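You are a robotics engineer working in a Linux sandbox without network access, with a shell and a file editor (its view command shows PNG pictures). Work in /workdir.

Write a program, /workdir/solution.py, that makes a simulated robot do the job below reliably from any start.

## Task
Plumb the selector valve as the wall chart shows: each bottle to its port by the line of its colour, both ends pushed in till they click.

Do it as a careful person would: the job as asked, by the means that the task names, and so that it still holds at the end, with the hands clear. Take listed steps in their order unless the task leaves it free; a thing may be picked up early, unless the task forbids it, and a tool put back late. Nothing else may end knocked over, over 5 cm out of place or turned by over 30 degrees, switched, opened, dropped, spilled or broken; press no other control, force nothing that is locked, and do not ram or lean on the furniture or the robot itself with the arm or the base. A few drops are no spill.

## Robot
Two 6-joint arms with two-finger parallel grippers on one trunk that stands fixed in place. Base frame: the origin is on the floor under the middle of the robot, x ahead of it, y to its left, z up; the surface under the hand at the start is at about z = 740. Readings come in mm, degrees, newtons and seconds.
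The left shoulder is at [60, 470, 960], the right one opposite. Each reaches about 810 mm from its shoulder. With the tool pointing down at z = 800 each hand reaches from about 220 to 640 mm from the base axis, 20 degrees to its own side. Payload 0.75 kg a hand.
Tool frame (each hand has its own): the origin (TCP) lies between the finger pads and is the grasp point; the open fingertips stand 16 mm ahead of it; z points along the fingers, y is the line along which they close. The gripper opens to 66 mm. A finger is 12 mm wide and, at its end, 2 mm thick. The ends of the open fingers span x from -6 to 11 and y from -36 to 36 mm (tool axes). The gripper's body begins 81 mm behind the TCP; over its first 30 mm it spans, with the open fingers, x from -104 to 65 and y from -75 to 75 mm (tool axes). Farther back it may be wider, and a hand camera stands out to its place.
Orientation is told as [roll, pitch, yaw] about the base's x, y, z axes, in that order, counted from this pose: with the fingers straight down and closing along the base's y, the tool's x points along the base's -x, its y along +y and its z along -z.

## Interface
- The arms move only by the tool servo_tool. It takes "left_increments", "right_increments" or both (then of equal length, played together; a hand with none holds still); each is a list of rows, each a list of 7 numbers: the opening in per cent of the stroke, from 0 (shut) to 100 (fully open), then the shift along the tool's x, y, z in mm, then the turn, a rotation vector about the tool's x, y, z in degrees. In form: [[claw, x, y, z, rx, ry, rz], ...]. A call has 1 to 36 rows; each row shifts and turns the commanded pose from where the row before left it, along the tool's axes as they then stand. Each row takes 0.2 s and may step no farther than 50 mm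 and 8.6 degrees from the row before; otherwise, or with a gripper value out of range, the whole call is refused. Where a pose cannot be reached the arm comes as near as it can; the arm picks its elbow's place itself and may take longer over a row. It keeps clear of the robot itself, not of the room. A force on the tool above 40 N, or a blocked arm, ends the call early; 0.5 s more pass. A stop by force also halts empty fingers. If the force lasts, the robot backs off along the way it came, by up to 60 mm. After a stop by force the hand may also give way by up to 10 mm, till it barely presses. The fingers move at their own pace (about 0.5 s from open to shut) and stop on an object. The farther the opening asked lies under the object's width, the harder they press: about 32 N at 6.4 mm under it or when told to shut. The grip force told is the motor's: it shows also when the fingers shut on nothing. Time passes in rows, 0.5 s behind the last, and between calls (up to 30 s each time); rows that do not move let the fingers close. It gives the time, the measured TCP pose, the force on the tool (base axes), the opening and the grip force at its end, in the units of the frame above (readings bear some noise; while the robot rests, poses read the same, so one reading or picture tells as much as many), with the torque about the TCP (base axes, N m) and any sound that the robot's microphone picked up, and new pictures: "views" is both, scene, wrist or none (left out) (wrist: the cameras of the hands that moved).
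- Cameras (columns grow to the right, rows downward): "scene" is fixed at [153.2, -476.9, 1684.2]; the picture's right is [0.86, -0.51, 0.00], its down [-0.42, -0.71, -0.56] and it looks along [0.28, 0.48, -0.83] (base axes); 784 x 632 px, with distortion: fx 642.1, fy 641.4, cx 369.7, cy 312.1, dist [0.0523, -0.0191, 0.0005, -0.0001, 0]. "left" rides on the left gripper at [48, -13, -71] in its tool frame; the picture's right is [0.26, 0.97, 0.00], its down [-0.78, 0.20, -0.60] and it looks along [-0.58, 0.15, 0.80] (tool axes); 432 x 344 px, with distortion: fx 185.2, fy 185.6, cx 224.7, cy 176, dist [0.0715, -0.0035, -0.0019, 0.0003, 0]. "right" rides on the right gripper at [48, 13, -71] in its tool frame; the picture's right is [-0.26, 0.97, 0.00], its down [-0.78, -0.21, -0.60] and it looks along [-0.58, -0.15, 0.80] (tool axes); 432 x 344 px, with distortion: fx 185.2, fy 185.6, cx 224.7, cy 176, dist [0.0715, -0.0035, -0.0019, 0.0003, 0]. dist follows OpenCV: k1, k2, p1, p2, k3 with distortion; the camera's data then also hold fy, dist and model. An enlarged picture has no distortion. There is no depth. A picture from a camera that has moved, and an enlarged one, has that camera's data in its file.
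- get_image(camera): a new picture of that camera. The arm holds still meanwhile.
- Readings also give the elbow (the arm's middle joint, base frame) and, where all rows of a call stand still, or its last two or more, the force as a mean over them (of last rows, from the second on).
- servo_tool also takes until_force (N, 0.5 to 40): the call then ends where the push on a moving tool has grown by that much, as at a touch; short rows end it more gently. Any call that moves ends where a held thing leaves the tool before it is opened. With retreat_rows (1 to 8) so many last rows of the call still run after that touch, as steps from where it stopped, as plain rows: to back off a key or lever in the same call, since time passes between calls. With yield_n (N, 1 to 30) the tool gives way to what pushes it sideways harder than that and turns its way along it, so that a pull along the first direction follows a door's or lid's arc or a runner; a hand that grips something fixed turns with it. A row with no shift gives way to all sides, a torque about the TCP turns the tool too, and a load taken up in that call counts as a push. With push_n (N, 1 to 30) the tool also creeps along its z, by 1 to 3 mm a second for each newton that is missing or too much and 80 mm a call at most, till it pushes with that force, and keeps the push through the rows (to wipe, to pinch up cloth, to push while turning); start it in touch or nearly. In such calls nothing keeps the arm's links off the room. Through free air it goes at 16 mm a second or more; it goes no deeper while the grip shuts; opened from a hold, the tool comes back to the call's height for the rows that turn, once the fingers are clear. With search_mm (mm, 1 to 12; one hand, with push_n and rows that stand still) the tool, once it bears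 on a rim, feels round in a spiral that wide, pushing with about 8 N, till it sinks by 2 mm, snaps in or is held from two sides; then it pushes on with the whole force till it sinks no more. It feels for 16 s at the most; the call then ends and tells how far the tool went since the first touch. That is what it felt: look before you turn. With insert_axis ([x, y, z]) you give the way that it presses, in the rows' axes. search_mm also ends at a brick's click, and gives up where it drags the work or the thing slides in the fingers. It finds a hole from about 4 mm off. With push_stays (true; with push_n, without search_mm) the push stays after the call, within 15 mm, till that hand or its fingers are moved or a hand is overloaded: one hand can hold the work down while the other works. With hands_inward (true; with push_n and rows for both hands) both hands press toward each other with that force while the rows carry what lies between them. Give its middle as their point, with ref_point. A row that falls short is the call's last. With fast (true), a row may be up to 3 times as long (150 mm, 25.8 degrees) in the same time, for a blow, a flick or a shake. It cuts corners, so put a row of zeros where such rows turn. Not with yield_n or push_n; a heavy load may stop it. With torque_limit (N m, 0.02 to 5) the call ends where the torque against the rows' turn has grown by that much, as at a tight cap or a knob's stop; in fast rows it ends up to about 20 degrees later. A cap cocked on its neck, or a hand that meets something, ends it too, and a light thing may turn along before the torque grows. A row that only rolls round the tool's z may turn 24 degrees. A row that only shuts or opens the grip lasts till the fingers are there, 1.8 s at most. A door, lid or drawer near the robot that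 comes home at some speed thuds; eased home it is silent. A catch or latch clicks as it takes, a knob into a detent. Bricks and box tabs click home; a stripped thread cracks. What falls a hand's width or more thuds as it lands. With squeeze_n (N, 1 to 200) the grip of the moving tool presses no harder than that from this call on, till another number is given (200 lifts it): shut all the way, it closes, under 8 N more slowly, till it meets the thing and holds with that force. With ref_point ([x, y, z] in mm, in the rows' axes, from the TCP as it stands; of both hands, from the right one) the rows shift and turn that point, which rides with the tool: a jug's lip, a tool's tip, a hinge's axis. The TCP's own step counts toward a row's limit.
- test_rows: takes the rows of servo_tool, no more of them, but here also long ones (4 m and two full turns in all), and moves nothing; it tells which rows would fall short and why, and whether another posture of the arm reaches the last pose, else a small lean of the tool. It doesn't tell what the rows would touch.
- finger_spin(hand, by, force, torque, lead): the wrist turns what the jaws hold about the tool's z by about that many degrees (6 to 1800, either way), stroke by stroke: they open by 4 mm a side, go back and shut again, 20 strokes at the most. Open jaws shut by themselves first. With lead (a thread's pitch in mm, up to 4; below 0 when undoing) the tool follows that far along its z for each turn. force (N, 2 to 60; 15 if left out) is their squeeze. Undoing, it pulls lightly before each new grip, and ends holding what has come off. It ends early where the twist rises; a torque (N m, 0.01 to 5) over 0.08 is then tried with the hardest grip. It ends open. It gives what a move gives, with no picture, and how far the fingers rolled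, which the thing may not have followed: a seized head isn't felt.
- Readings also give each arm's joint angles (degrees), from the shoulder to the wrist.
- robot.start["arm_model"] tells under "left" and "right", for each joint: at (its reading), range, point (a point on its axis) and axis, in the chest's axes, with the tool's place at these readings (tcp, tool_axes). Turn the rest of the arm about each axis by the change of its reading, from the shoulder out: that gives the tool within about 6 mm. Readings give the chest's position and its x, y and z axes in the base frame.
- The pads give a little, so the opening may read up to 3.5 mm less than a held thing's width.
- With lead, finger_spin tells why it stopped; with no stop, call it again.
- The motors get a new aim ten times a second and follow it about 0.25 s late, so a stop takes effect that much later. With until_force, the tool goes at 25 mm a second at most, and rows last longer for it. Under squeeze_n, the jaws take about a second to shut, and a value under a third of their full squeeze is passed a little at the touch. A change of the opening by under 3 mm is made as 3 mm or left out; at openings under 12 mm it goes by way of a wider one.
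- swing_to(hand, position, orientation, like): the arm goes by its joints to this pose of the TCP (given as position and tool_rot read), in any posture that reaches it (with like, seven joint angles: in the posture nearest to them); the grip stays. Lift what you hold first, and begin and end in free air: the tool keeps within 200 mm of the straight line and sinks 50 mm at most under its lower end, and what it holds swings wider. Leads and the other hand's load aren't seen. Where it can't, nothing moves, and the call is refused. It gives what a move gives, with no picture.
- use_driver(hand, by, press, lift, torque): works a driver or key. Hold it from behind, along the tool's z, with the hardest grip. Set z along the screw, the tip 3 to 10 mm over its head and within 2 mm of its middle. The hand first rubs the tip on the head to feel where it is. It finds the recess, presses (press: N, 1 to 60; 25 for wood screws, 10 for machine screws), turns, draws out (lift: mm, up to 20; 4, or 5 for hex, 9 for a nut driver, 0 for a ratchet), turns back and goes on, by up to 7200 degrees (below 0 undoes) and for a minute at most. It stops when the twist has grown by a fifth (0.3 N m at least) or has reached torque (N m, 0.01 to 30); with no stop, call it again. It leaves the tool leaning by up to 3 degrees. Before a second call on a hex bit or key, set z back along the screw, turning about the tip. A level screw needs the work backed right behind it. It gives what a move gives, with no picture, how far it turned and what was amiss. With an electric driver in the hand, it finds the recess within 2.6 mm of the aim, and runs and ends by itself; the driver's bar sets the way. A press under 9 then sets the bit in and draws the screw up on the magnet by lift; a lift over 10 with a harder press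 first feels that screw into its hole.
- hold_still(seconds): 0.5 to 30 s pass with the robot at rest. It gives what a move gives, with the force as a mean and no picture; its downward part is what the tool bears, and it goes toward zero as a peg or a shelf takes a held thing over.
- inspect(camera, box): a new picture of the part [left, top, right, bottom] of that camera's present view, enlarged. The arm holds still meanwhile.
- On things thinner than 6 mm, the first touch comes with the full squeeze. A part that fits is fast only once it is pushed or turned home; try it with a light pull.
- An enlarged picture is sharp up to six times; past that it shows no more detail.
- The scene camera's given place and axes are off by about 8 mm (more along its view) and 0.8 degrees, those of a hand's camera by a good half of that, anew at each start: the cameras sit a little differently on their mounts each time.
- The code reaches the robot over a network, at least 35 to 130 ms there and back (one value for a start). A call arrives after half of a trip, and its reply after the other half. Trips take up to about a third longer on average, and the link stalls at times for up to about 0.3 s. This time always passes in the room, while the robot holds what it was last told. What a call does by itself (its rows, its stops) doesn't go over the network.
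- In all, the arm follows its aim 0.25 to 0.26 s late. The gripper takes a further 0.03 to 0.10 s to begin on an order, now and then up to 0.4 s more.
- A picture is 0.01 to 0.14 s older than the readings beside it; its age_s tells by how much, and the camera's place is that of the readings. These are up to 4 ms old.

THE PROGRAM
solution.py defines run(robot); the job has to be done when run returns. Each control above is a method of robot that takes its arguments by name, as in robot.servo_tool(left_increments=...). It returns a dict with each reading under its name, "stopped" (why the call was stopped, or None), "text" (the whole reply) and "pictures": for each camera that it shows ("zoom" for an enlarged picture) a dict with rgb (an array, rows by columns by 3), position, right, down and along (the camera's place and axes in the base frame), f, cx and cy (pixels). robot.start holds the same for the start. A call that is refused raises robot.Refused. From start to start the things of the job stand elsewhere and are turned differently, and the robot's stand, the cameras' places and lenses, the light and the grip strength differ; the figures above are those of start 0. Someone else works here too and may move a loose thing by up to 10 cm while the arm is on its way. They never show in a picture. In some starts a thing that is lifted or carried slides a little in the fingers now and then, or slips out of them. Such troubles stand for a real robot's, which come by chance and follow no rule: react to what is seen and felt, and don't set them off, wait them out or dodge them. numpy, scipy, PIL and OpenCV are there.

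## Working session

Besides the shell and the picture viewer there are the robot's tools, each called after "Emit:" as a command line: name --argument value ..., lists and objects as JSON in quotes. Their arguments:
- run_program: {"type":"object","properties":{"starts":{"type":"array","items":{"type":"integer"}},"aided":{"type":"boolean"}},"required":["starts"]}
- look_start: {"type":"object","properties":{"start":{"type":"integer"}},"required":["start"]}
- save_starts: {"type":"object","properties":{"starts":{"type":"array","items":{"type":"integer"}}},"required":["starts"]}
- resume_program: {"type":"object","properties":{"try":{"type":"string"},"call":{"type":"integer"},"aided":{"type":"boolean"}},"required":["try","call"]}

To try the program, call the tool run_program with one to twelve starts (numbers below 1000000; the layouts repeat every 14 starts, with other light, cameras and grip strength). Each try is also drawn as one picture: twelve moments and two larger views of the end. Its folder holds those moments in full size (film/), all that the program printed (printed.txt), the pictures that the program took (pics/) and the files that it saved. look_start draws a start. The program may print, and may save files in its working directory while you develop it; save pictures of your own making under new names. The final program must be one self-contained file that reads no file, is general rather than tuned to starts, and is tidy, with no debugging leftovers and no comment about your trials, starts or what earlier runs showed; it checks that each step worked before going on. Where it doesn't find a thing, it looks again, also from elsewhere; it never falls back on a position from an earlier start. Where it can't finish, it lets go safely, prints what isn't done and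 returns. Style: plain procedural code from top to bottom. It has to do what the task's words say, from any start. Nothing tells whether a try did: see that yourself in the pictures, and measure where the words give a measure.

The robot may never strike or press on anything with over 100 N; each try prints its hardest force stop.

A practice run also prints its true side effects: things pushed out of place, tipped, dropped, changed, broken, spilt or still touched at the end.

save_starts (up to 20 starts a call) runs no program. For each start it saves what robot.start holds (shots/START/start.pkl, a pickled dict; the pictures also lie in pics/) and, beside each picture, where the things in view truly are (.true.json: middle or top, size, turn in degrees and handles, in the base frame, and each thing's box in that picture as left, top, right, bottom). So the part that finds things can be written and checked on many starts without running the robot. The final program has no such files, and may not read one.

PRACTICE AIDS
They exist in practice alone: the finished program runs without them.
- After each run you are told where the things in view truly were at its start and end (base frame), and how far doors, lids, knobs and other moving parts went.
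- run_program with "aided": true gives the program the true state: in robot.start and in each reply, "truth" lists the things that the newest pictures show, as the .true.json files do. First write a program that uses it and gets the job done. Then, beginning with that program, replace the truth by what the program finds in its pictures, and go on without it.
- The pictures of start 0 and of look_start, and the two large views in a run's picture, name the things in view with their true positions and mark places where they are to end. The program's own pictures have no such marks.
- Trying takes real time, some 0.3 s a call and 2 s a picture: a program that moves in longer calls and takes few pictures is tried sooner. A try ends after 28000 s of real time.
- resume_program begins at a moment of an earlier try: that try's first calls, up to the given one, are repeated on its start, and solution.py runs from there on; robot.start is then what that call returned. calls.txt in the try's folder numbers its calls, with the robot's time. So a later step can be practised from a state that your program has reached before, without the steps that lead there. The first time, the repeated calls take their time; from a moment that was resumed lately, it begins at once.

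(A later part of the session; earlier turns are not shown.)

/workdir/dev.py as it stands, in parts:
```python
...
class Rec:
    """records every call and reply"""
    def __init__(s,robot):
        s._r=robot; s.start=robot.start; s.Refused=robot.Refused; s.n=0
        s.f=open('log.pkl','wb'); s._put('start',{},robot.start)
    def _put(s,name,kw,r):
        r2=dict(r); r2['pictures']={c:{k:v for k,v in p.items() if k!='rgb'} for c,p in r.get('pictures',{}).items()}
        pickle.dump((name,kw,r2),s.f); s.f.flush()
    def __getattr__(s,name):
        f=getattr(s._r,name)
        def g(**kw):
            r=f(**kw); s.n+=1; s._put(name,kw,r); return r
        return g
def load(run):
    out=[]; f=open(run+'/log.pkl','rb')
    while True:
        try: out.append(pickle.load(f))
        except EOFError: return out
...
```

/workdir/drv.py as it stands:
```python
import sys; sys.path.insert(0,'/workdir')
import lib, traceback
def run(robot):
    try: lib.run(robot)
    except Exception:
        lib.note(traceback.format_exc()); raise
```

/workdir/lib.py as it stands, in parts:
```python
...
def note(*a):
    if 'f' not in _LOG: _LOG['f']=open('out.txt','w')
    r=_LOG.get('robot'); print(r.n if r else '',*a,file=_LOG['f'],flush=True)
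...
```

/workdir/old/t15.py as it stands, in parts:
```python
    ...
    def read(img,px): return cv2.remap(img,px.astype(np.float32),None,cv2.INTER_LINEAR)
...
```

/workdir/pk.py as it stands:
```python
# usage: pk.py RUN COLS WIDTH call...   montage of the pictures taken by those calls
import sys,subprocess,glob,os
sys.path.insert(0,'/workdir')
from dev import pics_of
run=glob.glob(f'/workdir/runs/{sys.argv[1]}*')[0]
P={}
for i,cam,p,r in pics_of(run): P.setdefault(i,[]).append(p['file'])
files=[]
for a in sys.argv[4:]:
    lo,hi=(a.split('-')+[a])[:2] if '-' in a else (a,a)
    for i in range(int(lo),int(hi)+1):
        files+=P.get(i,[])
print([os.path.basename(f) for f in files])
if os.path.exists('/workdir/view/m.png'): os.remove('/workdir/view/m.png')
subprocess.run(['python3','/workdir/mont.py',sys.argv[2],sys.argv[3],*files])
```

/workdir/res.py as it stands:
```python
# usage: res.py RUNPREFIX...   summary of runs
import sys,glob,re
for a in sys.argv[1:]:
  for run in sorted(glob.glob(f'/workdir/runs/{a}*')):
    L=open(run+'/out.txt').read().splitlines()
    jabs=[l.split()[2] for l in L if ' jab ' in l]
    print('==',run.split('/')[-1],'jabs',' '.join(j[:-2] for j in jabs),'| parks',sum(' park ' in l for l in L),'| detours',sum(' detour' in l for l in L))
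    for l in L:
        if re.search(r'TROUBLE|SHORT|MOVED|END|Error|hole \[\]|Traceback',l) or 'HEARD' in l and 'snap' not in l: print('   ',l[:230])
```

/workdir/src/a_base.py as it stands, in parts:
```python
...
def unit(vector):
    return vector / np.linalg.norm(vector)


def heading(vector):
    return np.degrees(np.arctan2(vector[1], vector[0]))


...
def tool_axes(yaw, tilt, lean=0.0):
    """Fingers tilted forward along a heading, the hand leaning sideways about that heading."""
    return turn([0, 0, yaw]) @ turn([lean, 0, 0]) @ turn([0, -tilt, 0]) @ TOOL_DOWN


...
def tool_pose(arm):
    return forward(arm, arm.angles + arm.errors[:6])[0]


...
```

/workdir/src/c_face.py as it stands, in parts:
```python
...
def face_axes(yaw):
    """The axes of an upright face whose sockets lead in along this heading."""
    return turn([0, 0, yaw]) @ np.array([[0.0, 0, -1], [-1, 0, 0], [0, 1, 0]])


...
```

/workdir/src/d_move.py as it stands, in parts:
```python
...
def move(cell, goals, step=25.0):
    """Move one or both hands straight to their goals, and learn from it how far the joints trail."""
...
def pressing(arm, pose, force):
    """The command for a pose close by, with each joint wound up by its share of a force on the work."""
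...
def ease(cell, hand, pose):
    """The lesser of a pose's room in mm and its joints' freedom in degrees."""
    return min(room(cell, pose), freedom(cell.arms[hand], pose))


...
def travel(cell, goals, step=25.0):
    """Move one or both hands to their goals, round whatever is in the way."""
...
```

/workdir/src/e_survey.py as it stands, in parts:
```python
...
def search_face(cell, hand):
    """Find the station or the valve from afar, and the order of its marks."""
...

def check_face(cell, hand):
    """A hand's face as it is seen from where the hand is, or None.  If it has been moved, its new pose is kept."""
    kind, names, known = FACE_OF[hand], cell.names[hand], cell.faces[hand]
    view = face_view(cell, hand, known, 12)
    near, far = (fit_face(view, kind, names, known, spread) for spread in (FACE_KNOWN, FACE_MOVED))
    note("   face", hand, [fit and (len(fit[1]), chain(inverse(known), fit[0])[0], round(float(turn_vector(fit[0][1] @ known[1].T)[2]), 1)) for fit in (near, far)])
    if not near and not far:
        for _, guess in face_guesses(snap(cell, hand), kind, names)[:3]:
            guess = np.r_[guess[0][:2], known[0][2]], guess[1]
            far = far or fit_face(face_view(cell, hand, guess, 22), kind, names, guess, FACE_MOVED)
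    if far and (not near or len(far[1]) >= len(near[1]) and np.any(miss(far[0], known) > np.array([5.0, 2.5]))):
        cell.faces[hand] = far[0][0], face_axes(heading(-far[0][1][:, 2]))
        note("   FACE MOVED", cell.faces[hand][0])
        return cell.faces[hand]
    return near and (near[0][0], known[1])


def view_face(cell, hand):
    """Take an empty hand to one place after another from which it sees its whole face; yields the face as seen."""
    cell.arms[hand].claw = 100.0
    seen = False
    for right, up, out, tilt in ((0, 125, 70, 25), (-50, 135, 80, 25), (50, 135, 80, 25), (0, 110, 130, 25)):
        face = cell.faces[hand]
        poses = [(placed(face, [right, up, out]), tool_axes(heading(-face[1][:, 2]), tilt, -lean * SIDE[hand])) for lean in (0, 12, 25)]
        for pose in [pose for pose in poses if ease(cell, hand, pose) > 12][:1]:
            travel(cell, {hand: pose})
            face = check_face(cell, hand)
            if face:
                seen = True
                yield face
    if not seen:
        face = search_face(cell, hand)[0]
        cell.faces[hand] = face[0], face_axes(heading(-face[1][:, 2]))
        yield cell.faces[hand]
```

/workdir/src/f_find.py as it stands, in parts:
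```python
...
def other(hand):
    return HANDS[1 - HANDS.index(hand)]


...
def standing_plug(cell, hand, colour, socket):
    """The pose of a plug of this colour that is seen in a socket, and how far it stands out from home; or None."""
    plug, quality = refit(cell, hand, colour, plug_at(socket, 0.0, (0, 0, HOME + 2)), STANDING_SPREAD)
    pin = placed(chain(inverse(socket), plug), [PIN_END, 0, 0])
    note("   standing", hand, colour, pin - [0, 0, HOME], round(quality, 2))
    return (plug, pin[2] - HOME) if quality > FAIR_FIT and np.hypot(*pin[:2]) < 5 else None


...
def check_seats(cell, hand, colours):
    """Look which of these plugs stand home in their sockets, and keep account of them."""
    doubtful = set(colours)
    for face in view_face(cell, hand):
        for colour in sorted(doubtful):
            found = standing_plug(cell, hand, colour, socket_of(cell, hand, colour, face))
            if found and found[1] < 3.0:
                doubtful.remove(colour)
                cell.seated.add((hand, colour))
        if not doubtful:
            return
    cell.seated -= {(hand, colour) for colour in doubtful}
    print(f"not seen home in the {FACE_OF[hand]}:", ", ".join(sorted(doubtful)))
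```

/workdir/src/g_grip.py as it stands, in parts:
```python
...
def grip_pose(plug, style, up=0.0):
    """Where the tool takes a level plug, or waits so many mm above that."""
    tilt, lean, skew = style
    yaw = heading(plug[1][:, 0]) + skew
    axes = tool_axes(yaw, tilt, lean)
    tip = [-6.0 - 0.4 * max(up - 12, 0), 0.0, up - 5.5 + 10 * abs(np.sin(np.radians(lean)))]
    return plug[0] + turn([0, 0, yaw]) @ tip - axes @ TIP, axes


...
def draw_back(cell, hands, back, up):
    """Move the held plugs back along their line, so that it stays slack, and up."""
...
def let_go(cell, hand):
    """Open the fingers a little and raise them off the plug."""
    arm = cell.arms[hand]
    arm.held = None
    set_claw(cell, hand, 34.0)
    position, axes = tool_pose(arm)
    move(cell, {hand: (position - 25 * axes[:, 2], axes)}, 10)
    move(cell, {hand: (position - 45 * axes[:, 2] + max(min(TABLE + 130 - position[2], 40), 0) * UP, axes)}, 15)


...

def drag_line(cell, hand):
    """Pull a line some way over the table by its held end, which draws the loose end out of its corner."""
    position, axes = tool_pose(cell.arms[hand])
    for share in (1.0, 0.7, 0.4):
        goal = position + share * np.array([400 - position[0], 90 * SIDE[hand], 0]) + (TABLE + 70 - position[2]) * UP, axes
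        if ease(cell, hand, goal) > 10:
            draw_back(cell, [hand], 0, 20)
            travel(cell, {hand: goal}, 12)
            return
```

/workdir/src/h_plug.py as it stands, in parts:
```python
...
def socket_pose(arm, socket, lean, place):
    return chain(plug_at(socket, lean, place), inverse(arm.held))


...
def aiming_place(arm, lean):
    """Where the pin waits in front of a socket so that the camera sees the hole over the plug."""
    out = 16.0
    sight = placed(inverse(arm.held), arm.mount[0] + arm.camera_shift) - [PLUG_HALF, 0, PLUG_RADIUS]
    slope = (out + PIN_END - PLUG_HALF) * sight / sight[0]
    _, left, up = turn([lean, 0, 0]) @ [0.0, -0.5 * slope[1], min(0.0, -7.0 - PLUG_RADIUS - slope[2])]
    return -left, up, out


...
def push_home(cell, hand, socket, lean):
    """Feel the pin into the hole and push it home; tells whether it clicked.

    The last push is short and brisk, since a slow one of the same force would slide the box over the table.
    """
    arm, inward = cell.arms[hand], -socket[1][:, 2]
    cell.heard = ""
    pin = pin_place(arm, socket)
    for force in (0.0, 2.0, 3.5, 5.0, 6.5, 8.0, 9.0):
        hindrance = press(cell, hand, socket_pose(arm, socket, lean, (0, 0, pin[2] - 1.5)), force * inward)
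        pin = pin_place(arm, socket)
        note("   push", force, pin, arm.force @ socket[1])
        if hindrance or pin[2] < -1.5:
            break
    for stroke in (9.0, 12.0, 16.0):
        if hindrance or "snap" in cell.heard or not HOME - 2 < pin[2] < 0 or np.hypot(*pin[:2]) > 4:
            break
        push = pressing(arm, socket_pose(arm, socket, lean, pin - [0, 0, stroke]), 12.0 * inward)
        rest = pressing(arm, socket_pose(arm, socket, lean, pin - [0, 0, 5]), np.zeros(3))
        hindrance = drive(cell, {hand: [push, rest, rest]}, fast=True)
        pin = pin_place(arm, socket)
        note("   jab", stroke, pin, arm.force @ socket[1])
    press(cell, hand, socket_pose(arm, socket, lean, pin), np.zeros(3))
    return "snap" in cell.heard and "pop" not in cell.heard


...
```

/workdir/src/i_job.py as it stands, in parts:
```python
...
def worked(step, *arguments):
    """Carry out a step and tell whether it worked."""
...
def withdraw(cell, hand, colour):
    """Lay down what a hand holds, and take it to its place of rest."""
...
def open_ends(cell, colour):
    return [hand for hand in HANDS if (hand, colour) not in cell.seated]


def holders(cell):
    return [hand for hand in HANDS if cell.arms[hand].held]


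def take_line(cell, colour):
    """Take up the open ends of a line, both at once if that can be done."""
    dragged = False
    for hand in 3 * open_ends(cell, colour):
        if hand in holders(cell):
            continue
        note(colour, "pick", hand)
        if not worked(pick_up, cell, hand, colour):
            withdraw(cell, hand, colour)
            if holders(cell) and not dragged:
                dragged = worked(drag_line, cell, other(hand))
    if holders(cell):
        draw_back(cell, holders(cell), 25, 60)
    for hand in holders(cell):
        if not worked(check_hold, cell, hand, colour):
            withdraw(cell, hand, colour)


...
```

View /workdir/view/m.png

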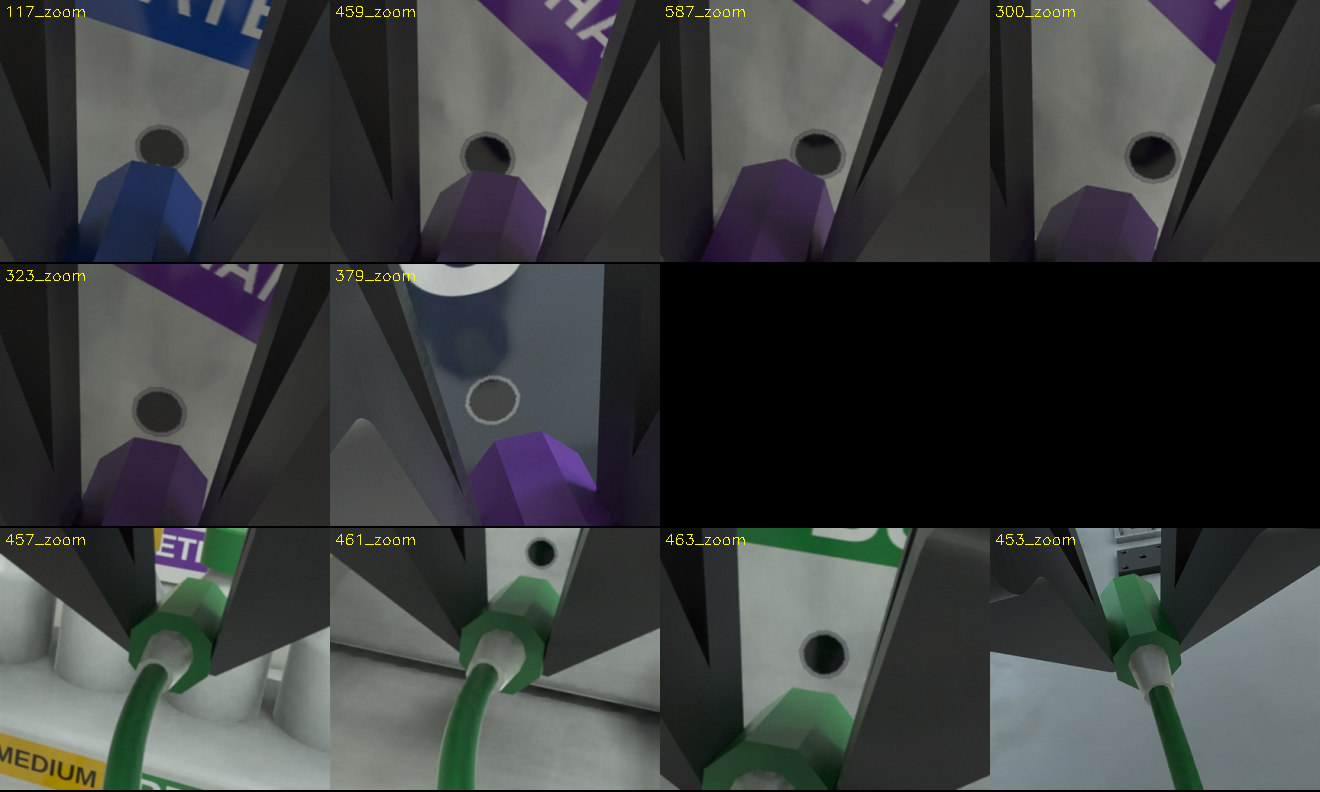

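```bash
cd /workdir && grep -B1 -A3 MOVED runs/028_start2/out.txt | cut -c1-200; cat > u1.py <<'E'
from lib import *
for run,rng in (('028_start0',range(353,366)),('028_start2',range(211,218))):
  L=load('runs/'+run)
  for i in rng:
    n,kw,r=L[i]; h='left' if run[-1]=='0' else 'right'
    if n=='servo_tool': print(i,n,r.get(h+'_position'),r.get(h+'_joint angles'),len(kw.get(h+'_increments',[])))
    elif r['pictures']: print(i,n,[(np.round(p['position'],1),p.get('age_s')) for p in r['pictures'].values()])
E
python3 u1.py; python3 pk.py 028_start0 4 330 355 358 361 364
```

```text
215    face right [(8, array([ 2.46, -0.54, -4.34]), 1.7), (8, array([ 2.47, -0.53, -4.33]), 1.8)]
215    FACE MOVED [536.18 -68.32 795.17]
216    standing right blue [-1.12  1.66 -1.53] 1.72
218 purple pick left
221    seen left purple [316.65 264.44 756.43] 87 1.66 755.9
354 servo_tool [441.5, 85.0, 910.0] [54.6, 40.9, 0.0, 60.3, -26.6, 80.2, 83.7] 13
355 inspect [(array([381.5,  38.1, 951.2]), 0.084)]
356 get_image [(array([381.6,  38. , 951.2]), 0.084)]
357 servo_tool [410.5, 124.7, 921.2] [55.0, 29.1, 0.0, 79.1, -27.8, 73.6, 87.7] 5
358 inspect [(array([349.8,  78.5, 961.7]), 0.104)]
359 get_image [(array([349.6,  78.5, 961.7]), 0.073)]
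360 servo_tool [454.8, 33.7, 919.4] [56.3, 57.9, 0.0, 26.3, -25.9, 95.9, 77.9] 6
361 inspect [(array([395.3, -13.1, 962.9]), 0.104)]
362 get_image [(array([395.2, -13.7, 964.9]), 0.093)]
363 servo_tool [384.5, 67.4, 887.6] [61.1, 39.5, 0.0, 67.6, -27.1, 78.7, 92.9] 6
364 inspect [(array([325.7,  18.6, 928.4]), 0.076)]
365 get_image [(array([325.8,  18.3, 928.9]), 0.095)]
211 servo_tool [512.3, -155.2, 793.7] [41.0, 37.8, 0.0, 94.1, -44.0, 25.2, 68.1] 4
212 servo_tool [498.4, -156.3, 813.7] [42.1, 33.8, 0.0, 97.0, -43.1, 26.7, 68.0] 5
213 servo_tool [489.1, -156.0, 872.6] [43.0, 26.1, 0.0, 97.3, -35.8, 32.8, 60.0] 6
214 servo_tool [460.8, -68.4, 907.8] [51.4, 34.6, 0.0, 71.8, -21.7, 58.2, 54.6] 6
215 inspect [(array([386.4, -61.8, 951.6]), 0.019)]
216 inspect [(array([386.4, -61.7, 951.7]), 0.03)]
217 servo_tool [281.6, -261.1, 934.2] [43.8, -5.3, 0.0, 121.0, -0.7, 63.6, 87.2] 13
['398_zoom.png', '401_zoom.png', '404_zoom.png', '408_zoom.png']
```

View /workdir/view/m.png

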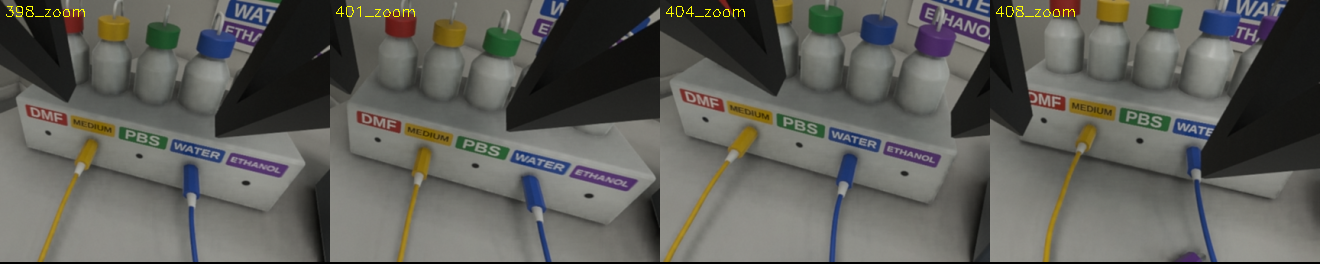

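```bash
cd /workdir && python3 - <<'E'
def sub(p,a,b):
    s=open(p).read(); assert s.count(a)==1,(p,a,s.count(a)); open(p,'w').write(s.replace(a,b))
sub('src/e_survey.py','''        cell.faces[hand] = far[0][0], face_axes(heading(-far[0][1][:, 2]))
        note("   FACE MOVED", cell.faces[hand][0])
        return cell.faces[hand]
''','''        keep_face(cell, hand, far[0])
        note("   FACE MOVED", cell.faces[hand][0])
        return far[0][0], cell.faces[hand][1]
''')
sub('src/e_survey.py','''def check_face(cell, hand):''','''def keep_face(cell, hand, face):
    """Note where on the table a face has been moved to."""
    cell.faces[hand] = np.r_[face[0][:2], cell.faces[hand][0][2]], face_axes(heading(-face[1][:, 2]))


def check_face(cell, hand):''')
sub('src/e_survey.py','''        for pose in [pose for pose in poses if ease(cell, hand, pose) > 12][:1]:
            travel(cell, {hand: pose})
''','''        pose = max(poses, key=lambda pose: min(ease(cell, hand, pose), 25.0))
        if ease(cell, hand, pose) > 12:
            travel(cell, {hand: pose})
''')
sub('src/e_survey.py','''        face = search_face(cell, hand)[0]
        cell.faces[hand] = face[0], face_axes(heading(-face[1][:, 2]))
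        yield cell.faces[hand]
''','''        keep_face(cell, hand, search_face(cell, hand)[0])
        yield check_face(cell, hand) or cell.faces[hand]
''')
sub('src/f_find.py','found[1] < 3.0','found[1] < 1.0')
sub('src/f_find.py','(0, 0, HOME + 2)','(0, 0, HOME + 1)')
sub('src/g_grip.py','''    axes = tool_axes(yaw, tilt, lean)
    tip = [-6.0 - 0.4 * max(up - 12, 0), 0.0, up - 5.5 + 10 * abs(np.sin(np.radians(lean)))]
''','''    axes, sideways = tool_axes(yaw, tilt, lean), np.sin(np.radians(lean))
    tip = [-6.0 - 0.4 * max(up - 12, 0), -up * sideways, up - 5.5 + 10 * abs(sideways)]
''')
sub('src/g_grip.py','''    move(cell, {hand: (position - 45 * axes[:, 2] + max(min(TABLE + 130 - position[2], 40), 0) * UP, axes)}, 15)
''','''    homeward = unit(arm.points[1] - position) + UP
    move(cell, {hand: (position - 35 * axes[:, 2] + 22 * homeward, axes)}, 15)
''')
s=open('src/g_grip.py').read()
s=s[:s.index('def drag_line')]+'''def drag_line(cell, hand):
    """Pull a line some way over the table by its held end, which draws the loose end out of its corner; then slacken it."""
    position, axes = tool_pose(cell.arms[hand])
    for share in (1.0, 0.7, 0.4):
        taut, slack = ((position + share * np.array([400 - position[0], out * SIDE[hand], 0]) + (TABLE + 70 - position[2]) * UP, axes)
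                       for out in (55, -15))
        if min(ease(cell, hand, taut), ease(cell, hand, slack)) > 10:
            draw_back(cell, [hand], 0, 20)
            for goal in (taut, slack):
                travel(cell, {hand: goal}, 12)
            return
'''
open('src/g_grip.py','w').write(s)
sub('src/h_plug.py','[0.0, -0.5 * slope[1], min(0.0, -7.0 - PLUG_RADIUS - slope[2])]','[0.0, -slope[1], min(0.0, -11.0 - PLUG_RADIUS - slope[2])]')
sub('src/h_plug.py','''    for stroke in (9.0, 12.0, 16.0):
        if hindrance or "snap" in cell.heard or not HOME - 2 < pin[2] < 0 or np.hypot(*pin[:2]) > 4:
            break
        push = pressing(arm, socket_pose(arm, socket, lean, pin - [0, 0, stroke]), 12.0 * inward)
        rest = pressing(arm, socket_pose(arm, socket, lean, pin - [0, 0, 5]), np.zeros(3))
''','''    for stroke, more in ((9.0, 8.0), (10.0, 15.0), (11.0, 22.0), (12.0, 28.0)):
        if hindrance or "snap" in cell.heard or not HOME - 2 < pin[2] < 4 or np.hypot(*pin[:2]) > 4:
            break
        push = pressing(arm, socket_pose(arm, socket, lean, pin - [0, 0, stroke]), (force + more) * inward)
        rest = pressing(arm, socket_pose(arm, socket, lean, pin - [0, 0, 3]), 0.7 * force * inward)
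''')
sub('src/i_job.py','''    dragged = False
    for hand in 3 * open_ends(cell, colour):
        if hand in holders(cell):
            continue
        note(colour, "pick", hand)
        if not worked(pick_up, cell, hand, colour):
            withdraw(cell, hand, colour)
            if holders(cell) and not dragged:
                dragged = worked(drag_line, cell, other(hand))
''','''    for attempt, hand in product(range(4), open_ends(cell, colour)):
        if hand in holders(cell):
            continue
        note(colour, "pick", hand)
        if attempt >= 2 and holders(cell):
            worked(drag_line, cell, other(hand))
        if not worked(pick_up, cell, hand, colour):
            withdraw(cell, hand, colour)
''')
sub('dev.py','''            r=f(**kw); s.n+=1;''','''            if s.n>=s.cap: raise RuntimeError('call cap')
            r=f(**kw); s.n+=1;''')
sub('dev.py','''    """records every call and reply"""
''','''    """records every call and reply"""
    cap=750
''')
E
cp drv.py solution.py
```

```text
(no output)
```

Emit:
run_program --starts '[0,1,3,5,6,7]' --aided true

```text
start 0: the program ran to its end; ended at 572 s after 457 calls; force stops 0; side effects: none; picture: runs/030_start0/film.png
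truly, at the start (base frame, mm): green line middle [237.0, 9.0, 743.0]; green connector middle [227.0, 250.0, 747.0], turned -2.0 degrees; red line middle [272.0, -30.0, 743.0]; red connector middle [261.0, 210.0, 747.0], turned -10.0 degrees; red connector middle [283.0, -271.0, 747.0], turned -3.0 degrees; purple line middle [327.0, -22.0, 743.0]; purple connector middle [325.0, 219.0, 747.0], turned -7.0 degrees; purple connector middle [328.0, -263.0, 747.0], turned -4.0 degrees; yellow line middle [358.0, -55.0, 743.0]; yellow connector middle [356.0, 186.0, 747.0], turned -7.0 degrees; yellow connector middle [359.0, -295.0, 747.0], turned -6.0 degrees; blue line middle [395.0, -23.0, 743.0]; blue connector middle [392.0, 218.0, 747.0], turned -5.0 degrees; blue connector middle [397.0, -263.0, 747.0], turned -6.0 degrees; bottle station middle [538.0, 138.0, 826.0], turned -62.0 degrees; selector valve middle [601.0, -161.0, 797.0], turned -83.0 degrees
truly, at the end (base frame, mm): green line middle [417.0, -73.0, 763.0]; green connector middle [483.0, 107.0, 780.0], turned -9.0 degrees; green connector middle [544.0, -212.0, 780.0], turned 81.0 degrees; red line middle [393.0, 8.0, 762.0]; red connector middle [435.0, 195.0, 780.0], turned 2.0 degrees; red connector middle [533.0, -127.0, 780.0], turned -69.0 degrees; purple line middle [418.0, -100.0, 757.0]; purple connector middle [531.0, 20.0, 780.0], turned -61.0 degrees; purple connector middle [539.0, -169.0, 780.0], turned -86.0 degrees; yellow line middle [387.0, -4.0, 756.0]; yellow connector middle [459.0, 151.0, 780.0], turned -18.0 degrees; yellow connector middle [528.0, -84.0, 780.0], turned -159.0 degrees; blue line middle [432.0, -117.0, 756.0]; blue connector middle [507.0, 64.0, 780.0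], turned -56.0 degrees; blue connector middle [549.0, -254.0, 780.0], turned -90.0 degrees; bottle station middle [539.0, 138.0, 826.0], turned -61.0 degrees
all five lines are plugged in at both ends

start 1: the program ran to its end; ended at 617 s after 479 calls; force stops 0; side effects: none; picture: runs/030_start1/film.png
truly, at the start (base frame, mm): green line middle [223.0, -7.0, 743.0]; green connector middle [222.0, 234.0, 747.0], turned -4.0 degrees; green connector middle [225.0, -248.0, 747.0], turned -8.0 degrees; red line middle [269.0, 35.0, 743.0]; red connector middle [273.0, 276.0, 747.0], turned -13.0 degrees; red connector middle [266.0, -205.0, 747.0], turned -6.0 degrees; purple line middle [305.0, 41.0, 743.0]; purple connector middle [306.0, 281.0, 747.0], turned -7.0 degrees; purple connector middle [305.0, -200.0, 747.0], turned -5.0 degrees; yellow line middle [354.0, -39.0, 743.0]; yellow connector middle [348.0, 201.0, 747.0], turned -5.0 degrees; yellow connector middle [361.0, -280.0, 747.0], turned -5.0 degrees; blue line middle [431.0, -12.0, 743.0]; blue connector middle [446.0, 229.0, 747.0], turned -9.0 degrees; blue connector middle [416.0, -252.0, 747.0], turned -11.0 degrees; bottle station middle [544.0, 148.0, 826.0], turned -81.0 degrees
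truly, at the end (base frame, mm): green line middle [399.0, -38.0, 765.0]; green connector middle [481.0, 138.0, 780.0], turned -59.0 degrees; green connector middle [500.0, -195.0, 780.0], turned 156.0 degrees; red line middle [388.0, 52.0, 764.0]; red connector middle [465.0, 237.0, 780.0], turned -69.0 degrees; red connector middle [478.0, -112.0, 780.0], turned -76.0 degrees; purple line middle [376.0, -67.0, 756.0]; purple connector middle [495.0, 40.0, 780.0], turned -72.0 degrees; purple connector middle [489.0, -153.0, 780.0], turned -118.0 degrees; yellow line middle [363.0, 46.0, 755.0]; yellow connector middle [473.0, 188.0, 780.0], turned 67.0 degrees; yellow connector middle [466.0, -70.0, 780.0], turned 136.0 degrees; blue line middle [409.0, -88.0, 756.0]; blue connector middle [489.0, 89.0, 780.0], turned -37.0 degrees; blue connector middle [511.0, -236.0, 780.0], turned 104.0 degrees; bottle station middle [544.0, 148.0, 826.0], turned -81.0 degrees
all five lines are plugged in at both ends

start 3: the program ran to its end; ended at 719 s after 540 calls; force stops 0; side effects: none; picture: runs/030_start3/film.png
truly, at the start (base frame, mm): green line middle [213.0, 49.0, 743.0]; green connector middle [225.0, 289.0, 747.0], turned -7.0 degrees; green connector middle [200.0, -192.0, 747.0], turned -11.0 degrees; red line middle [257.0, 82.0, 743.0]; red connector middle [264.0, 323.0, 747.0], turned -14.0 degrees; red connector middle [249.0, -159.0, 747.0], turned -7.0 degrees; purple line middle [301.0, 107.0, 743.0]; purple connector middle [302.0, 347.0, 747.0], turned -7.0 degrees; purple connector middle [301.0, -134.0, 747.0], turned -5.0 degrees; yellow line middle [341.0, 75.0, 743.0]; yellow connector middle [340.0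, 316.0, 747.0], turned -7.0 degrees; yellow connector middle [343.0, -165.0, 747.0], turned -6.0 degrees; blue line middle [392.0, 111.0, 743.0]; blue connector middle [385.0, 352.0, 747.0], turned -4.0 degrees; blue connector middle [399.0, -130.0, 747.0], turned -5.0 degrees; selector valve middle [528.0, -65.0, 797.0], turned -101.0 degrees
truly, at the end (base frame, mm): green line middle [421.0, 97.0, 765.0]; green connector middle [548.0, 239.0, 779.0], turned 56.0 degrees; green connector middle [462.0, -95.0, 780.0], turned 140.0 degrees; red line middle [450.0, 185.0, 767.0]; red connector middle [576.0, 334.0, 780.0], turned -97.0 degrees; red connector middle [480.0, -11.0, 780.0], turned -102.0 degrees; purple line middle [386.0, 83.0, 756.0]; purple connector middle [520.0, 143.0, 780.0], turned -25.0 degrees; purple connector middle [471.0, -53.0, 780.0], turned -111.0 degrees; yellow line middle [423.0, 193.0, 756.0]; yellow connector middle [562.0, 287.0, 780.0], turned 67.0 degrees; yellow connector middle [487.0, 32.0, 780.0], turned -100.0 degrees; blue line middle [408.0, 49.0, 757.0]; blue connector middle [534.0, 190.0, 780.0], turned -5.0 degrees; blue connector middle [454.0, -137.0, 780.0], turned -114.0 degrees; rotor plate middle [385.0, -515.0, 744.0], turned -90.0 degrees
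all five lines are plugged in at both ends

start 5: the program ran to its end; ended at 676 s after 526 calls; force stops 0; side effects: none; picture: runs/030_start5/film.png
truly, at the start (base frame, mm): green line middle [273.0, 28.0, 743.0]; green connector middle [269.0, 269.0, 747.0], turned -3.0 degrees; green connector middle [277.0, -213.0, 747.0], turned -10.0 degrees; red line middle [298.0, -41.0, 743.0]; red connector middle [261.0, 197.0, 747.0], turned 5.0 degrees; red connector middle [332.0, -280.0, 747.0], turned 7.0 degrees; purple line middle [371.0, 36.0, 743.0]; purple connector middle [365.0, 277.0, 747.0], turned -6.0 degrees; purple connector middle [377.0, -204.0, 747.0], turned -3.0 degrees; yellow line middle [409.0, -27.0, 743.0]; yellow connector middle [414.0, 214.0, 747.0], turned -3.0 degrees; yellow connector middle [406.0, -267.0, 747.0], turned -1.0 degrees; blue line middle [426.0, 37.0, 743.0]; blue connector middle [428.0, 278.0, 747.0], turned -5.0 degrees; blue connector middle [420.0, -204.0, 747.0], turned -6.0 degrees; selector valve middle [561.0, -166.0, 797.0], turned -97.0 degrees
truly, at the end (base frame, mm): green line middle [450.0, -21.0, 763.0]; green connector middle [574.0, 122.0, 780.0], turned 31.0 degrees; green connector middle [508.0, -202.0, 780.0], turned 44.0 degrees; red line middle [466.0, 66.0, 762.0]; red connector middle [584.0, 221.0, 779.0], turned -37.0 degrees; red connector middle [521.0, -117.0, 780.0], turned -135.0 degrees; purple line middle [424.0, -45.0, 756.0]; purple connector middle [564.0, 22.0, 780.0], turned -95.0 degrees; purple connector middle [515.0, -160.0, 780.0], turned -116.0 degrees; yellow line middle [444.0, 66.0, 754.0]; yellow connector middle [578.0, 171.0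, 779.0], turned -23.0 degrees; yellow connector middle [527.0, -75.0, 780.0], turned -104.0 degrees; blue line middle [441.0, -69.0, 756.0]; blue connector middle [568.0, 72.0, 780.0], turned -88.0 degrees; blue connector middle [502.0, -245.0, 780.0], turned -119.0 degrees; selector valve middle [578.0, -170.0, 797.0], turned -99.0 degrees
all five lines are plugged in at both ends

start 6: the program ran to its end; ended at 549 s after 440 calls; force stops 0; side effects: none; picture: runs/030_start6/film.png
truly, at the start (base frame, mm): green line middle [255.0, -26.0, 743.0]; green connector middle [258.0, 214.0, 747.0], turned -10.0 degrees; green connector middle [258.0, -266.0, 747.0], turned -4.0 degrees; red line middle [307.0, -98.0, 743.0]; red connector middle [324.0, 138.0, 747.0], turned -20.0 degrees; red connector middle [333.0, -337.0, 747.0], turned 4.0 degrees; purple line middle [370.0, -65.0, 743.0]; purple connector middle [363.0, 176.0, 747.0], turned -5.0 degrees; purple connector middle [378.0, -306.0, 747.0], turned -3.0 degrees; yellow line middle [409.0, -60.0, 743.0]; yellow connector middle [409.0, 181.0, 747.0], turned -9.0 degrees; yellow connector middle [409.0, -301.0, 747.0], turned -8.0 degrees; blue line middle [457.0, -102.0, 743.0]; blue connector middle [459.0, 139.0, 747.0], turned -6.0 degrees; blue connector middle [453.0, -343.0, 747.0], turned -8.0 degrees; bottle station middle [570.0, 72.0, 826.0], turned -92.0 degrees
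truly, at the end (base frame, mm): green line middle [424.0, -95.0, 766.0]; green connector middle [509.0, 76.0, 780.0], turned 46.0 degrees; green connector middle [510.0, -267.0, 780.0], turned 90.0 degrees; red line middle [427.0, -3.0, 767.0]; red connector middle [515.0, 176.0, 780.0], turned -57.0 degrees; red connector middle [498.0, -182.0, 780.0], turned -33.0 degrees; purple line middle [389.0, -130.0, 755.0]; purple connector middle [503.0, -24.0, 780.0], turned -92.0 degrees; purple connector middle [504.0, -225.0, 780.0], turned 106.0 degrees; yellow line middle [396.0, -4.0, 755.0]; yellow connector middle [512.0, 126.0, 780.0], turned -20.0 degrees; yellow connector middle [492.0, -140.0, 780.0], turned -111.0 degrees; blue line middle [425.0, -146.0, 756.0]; blue connector middle [506.0, 26.0, 780.0], turned -90.0 degrees; blue connector middle [517.0, -310.0, 780.0], turned 100.0 degrees; selector valve middle [568.0, -215.0, 797.0], turned -82.0 degrees
all five lines are plugged in at both ends

start 7: the program ran to its end; ended at 601 s after 474 calls; force stops 0; side effects: none; picture: runs/030_start7/film.png
truly, at the start (base frame, mm): green line middle [233.0, 51.0, 743.0]; green connector middle [232.0, 291.0, 747.0], turned -4.0 degrees; green connector middle [235.0, -190.0, 747.0], turned -8.0 degrees; red line middle [281.0, 112.0, 743.0]; red connector middle [282.0, 353.0, 747.0], turned -13.0 degrees; red connector middle [281.0, -129.0, 747.0], turned -6.0 degrees; purple line middle [311.0, 75.0, 743.0]; purple connector middle [313.0, 315.0, 747.0], turned -8.0 degrees; purple connector middle [310.0, -166.0, 747.0], turned -5.0 degrees; yellow line middle [345.0, 71.0, 743.0]; yellow connector middle [349.0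, 312.0, 747.0], turned -8.0 degrees; yellow connector middle [342.0, -169.0, 747.0], turned -7.0 degrees; blue line middle [388.0, 84.0, 743.0]; blue connector middle [392.0, 325.0, 747.0], turned -6.0 degrees; blue connector middle [384.0, -157.0, 747.0], turned -8.0 degrees; bottle station middle [510.0, 236.0, 826.0], turned -90.0 degrees
truly, at the end (base frame, mm): green line middle [409.0, 56.0, 768.0]; green connector middle [446.0, 236.0, 780.0], turned 75.0 degrees; green connector middle [535.0, -102.0, 780.0], turned -74.0 degrees; red line middle [409.0, 142.0, 772.0]; red connector middle [446.0, 335.0, 780.0], turned 91.0 degrees; red connector middle [514.0, -18.0, 780.0], turned -90.0 degrees; purple line middle [374.0, 17.0, 755.0]; purple connector middle [446.0, 136.0, 780.0], turned 34.0 degrees; purple connector middle [525.0, -60.0, 780.0], turned -97.0 degrees; yellow line middle [372.0, 139.0, 755.0]; yellow connector middle [446.0, 286.0, 780.0], turned -68.0 degrees; yellow connector middle [504.0, 24.0, 780.0], turned -79.0 degrees; blue line middle [414.0, 6.0, 757.0]; blue connector middle [446.0, 186.0, 780.0], turned -79.0 degrees; blue connector middle [545.0, -143.0, 780.0], turned -142.0 degrees; bottle station middle [510.0, 236.0, 826.0], turned -90.0 degrees
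all five lines are plugged in at both ends
```

```bash
cd /workdir; python3 res.py 030 | cut -c1-260; grep -h standing runs/030_start*/out.txt | tr -d '[]' | awk '{print $7}' | sort -n | awk '{a[NR]=$1} END{print a[1],a[int(NR*.05)],a[int(NR/2)],a[int(NR*.95)],a[NR-1],a[NR],NR}'
```

```text
== 030_start0 jabs 9 9 9 9 9 9 9 9 9 9 | parks 1 | detours 0
    457 END []
== 030_start1 jabs 9 9 9 9 9 9 9 9 9 | parks 2 | detours 0
    479 END []
== 030_start3 jabs 9 9 9 9 9 9 9 9 9 9 | parks 5 | detours 0
    202    FACE MOVED [491.43 -52.36 793.12]
    540 END []
== 030_start5 jabs 9 9 10 9 9 10 9 9 10 9 9 9 10 9 9 9 9 | parks 2 | detours 0
    118    FACE MOVED [ 527.92 -167.85  790.32]
    190    FACE MOVED [ 537.49 -163.97  790.32]
    526 END []
== 030_start6 jabs 9 9 9 10 9 9 9 9 10 9 9 10 9 | parks 0 | detours 0
    440 END []
== 030_start7 jabs 9 9 9 9 9 9 9 9 9 9 | parks 3 | detours 0
    474 END []
-3.76 -2.51 -1.4 -0.49 0.34 0.53 120
```

View /workdir/runs/030_start5/film.png

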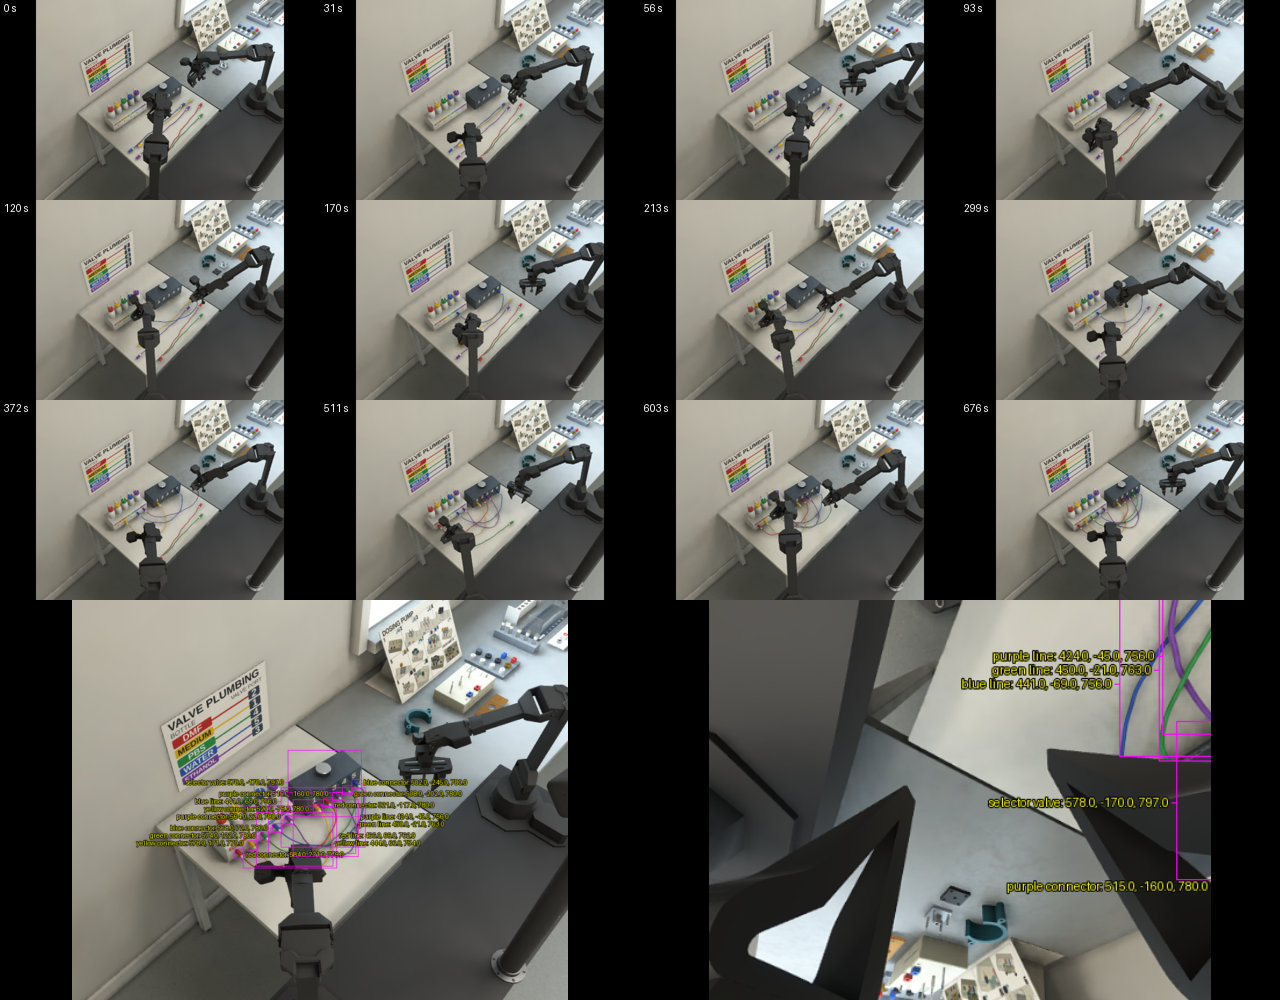

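```bash
cd /workdir && awk '($1>=100 && $1<=119)||($1>=172 && $1<=191)' runs/030_start5/out.txt | grep "hole\|push\|jab\|HEARD\|face\|held" | cut -c1-150; for s in 3 5 7; do echo == $s; grep "ahead\|seen\|style\|park" runs/030_start$s/out.txt | grep -B3 -A2 park | cut -c1-130; done
```

```text
100    held right [ 1.55  0.5  13.71] [  -1.09 -151.33    1.23] 1.67 12.2
103    held right [ 1.23  0.46 14.45] [  -1.01 -151.44   -0.02] 1.73 12.0
104    hole [(0.94, array([-0.9 , -1.58]))]
107    push 0.0 [-0.49 -1.25  3.14] [2.88 1.4  3.67]
108    push 2.0 [-0.04  2.11  0.53] [-0.22 -6.9   1.44]
109    push 3.5 [ 0.39  1.52 -1.15] [3.17 3.3  6.76]
110    push 5.0 [ 0.28  1.67 -3.68] [ 4.08  2.4  10.78]
111    jab 9.0 [ 1.    1.64 -8.36] [-2.28  1.4   3.51]
112    HEARD snap
112    jab 10.0 [  4.65   2.09 -18.79] [ 1.64 -2.   -0.61]
118    face right [(9, array([ 5.19, -0.59, -5.67]), 2.9), (9, array([ 5.19, -0.57, -5.67]), 3.0)]
173    face right [(8, array([-0.22, -0.32,  0.23]), 0.0), (8, array([-0.22, -0.32,  0.23]), 0.0)]
174    held right [ 2.19  0.11 13.94] [  -0.61 -154.07   -2.05] 1.8 12.0
177    held right [ 2.05  0.29 14.23] [  -0.38 -153.91   -1.64] 1.78 12.0
178    hole [(0.96, array([-0.17, -1.03]))]
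181    push 0.0 [ 0.26 -0.78  1.75] [3.48 0.6  3.76]
182    push 2.0 [ 0.24 -0.46  0.27] [5.93 2.9  7.09]
183    push 3.5 [-0.   -0.48 -1.21] [ 6.8   3.7  10.73]
184    push 5.0 [ 0.04 -0.39 -1.62] [-0.41 -3.4   6.75]
185    jab 9.0 [-1.42  0.59 -9.18] [1.73 0.6  5.89]
186    jab 10.0 [ -2.94   1.98 -19.73] [-10.93   1.8   -6.92]
190    face right [(7, array([-4.52,  0.13, -9.14]), -3.9), (7, array([-4.57, -0.  , -9.26]), -4.2)]
191    held right [ 2.02  0.42 14.11] [  -0.58 -153.34   -0.39] 1.8 12.0
== 3
220    seen right purple [ 308.18 -135.98  749.39] 91 1.59 757.6
220    style (30, 10, -10) -44.4
220    style (5, 0, 0) 10.6
228    park [354.83 -36.1  765.62] 31 24
238    seen right purple [357.66 -41.39 758.39] -151 1.63 757.6
238    style (30, 0, 0) -90.0
238    style (5, 0, 180) 24.3
248    park [287.76 -61.78 765.62] -90 10
258    seen right purple [285.47 -76.63 754.42] -131 1.75 757.6
258    style (30, -10, 10) 1.7
258    style (5, 0, 180) 18.8
267    park [284.99 -72.58 765.62] -100 10
277    seen right purple [285.03 -82.05 754.63] -125 1.76 757.6
277    style (30, -10, 10) 6.7
--
416    seen left green [223.96 285.38 754.02] 87 1.65 749.1
416    style (30, 10, 10) -3.4
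416    style (5, 12, 0) 11.5
424    park [322.16 278.33 757.14] 87 24
432    seen left green [319.11 282.88 752.34] 83 1.69 749.1
432    style (30, 0, 0) 25.5
442    seen right green [ 209.62 -185.11  750.18] -97 1.64 757.6
442    style (30, -10, -10) -7.2
442    style (5, -24, 0) 11.3
450    park [ 309.24 -172.68  765.62] -67 23
458    seen right green [ 311.32 -178.59  753.03] -65 1.8 757.6
458    style (30, 0, 0) 21.2
== 5
407    seen right green [ 300.55 -128.19  751.51] 83 1.61 754.8
407    style (30, 10, -10) -38.3
407    style (5, 0, 0) 25.8
415    park [348.35 -82.02 762.82] 23 25
425    seen right green [ 349.79 -104.41  756.94] -127 1.65 754.8
425    style (30, -10, 10) 4.1
425    style (5, 0, 180) 33.1
441    park [ 375.45 -150.75  762.82] -97 16
449    seen right green [ 378.14 -153.52  754.65] -93 1.79 754.8
449    style (30, 0, 0) 17.0
== 7
270    seen right red [ 289.71 -134.76  755.13] 90 1.61 760.5
270    style (30, 10, -10) -42.7
270    style (5, 0, 0) 16.5
278    park [ 339.58 -113.39  768.48] 2 31
288    seen right red [ 350.59 -113.69  762.95] -145 1.66 760.5
288    style (30, -10, 10) -5.0
288    style (5, 0, 180) 34.4
296    park [ 302.79 -111.78  768.48] -86 19
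304    seen right red [ 298.83 -129.63  764.24] -105 1.04 760.5
307    seen right red [ 300.89 -119.21  759.53] -104 1.79 760.5
--
381    seen right green [ 243.6  -195.08  755.92] -87 1.66 760.5
381    style (30, -10, -10) 0.5
381    style (5, -12, 0) 18.1
389    park [ 320.81 -159.21  768.48] -58 29
397    seen right green [ 322.04 -164.36  757.01] -51 1.82 760.5
397    style (30, 0, 0) 26.8
```

```bash
cd /workdir && python3 pk.py 030_start3 4 330 219 220 237 238 && cp view/m.png view/a.png && python3 pk.py 030_start7 4 330 269 270 303 304 && python3 -c "
import cv2,numpy as np
cv2.imwrite('view/m.png',np.vstack([cv2.imread('view/a.png'),cv2.imread('view/m.png')]))"; ls runs/030_start5/*.pkl
```

```text
['252_right.png', '253_zoom.png', '272_right.png', '273_zoom.png']
['304_right.png', '305_zoom.png', '341_right.png', '342_zoom.png']
runs/030_start5/ck_blue_121.pkl
runs/030_start5/ck_green_508.pkl
runs/030_start5/ck_purple_319.pkl
runs/030_start5/ck_ready_47.pkl
runs/030_start5/ck_red_392.pkl
runs/030_start5/ck_yellow_243.pkl
runs/030_start5/log.pkl
```

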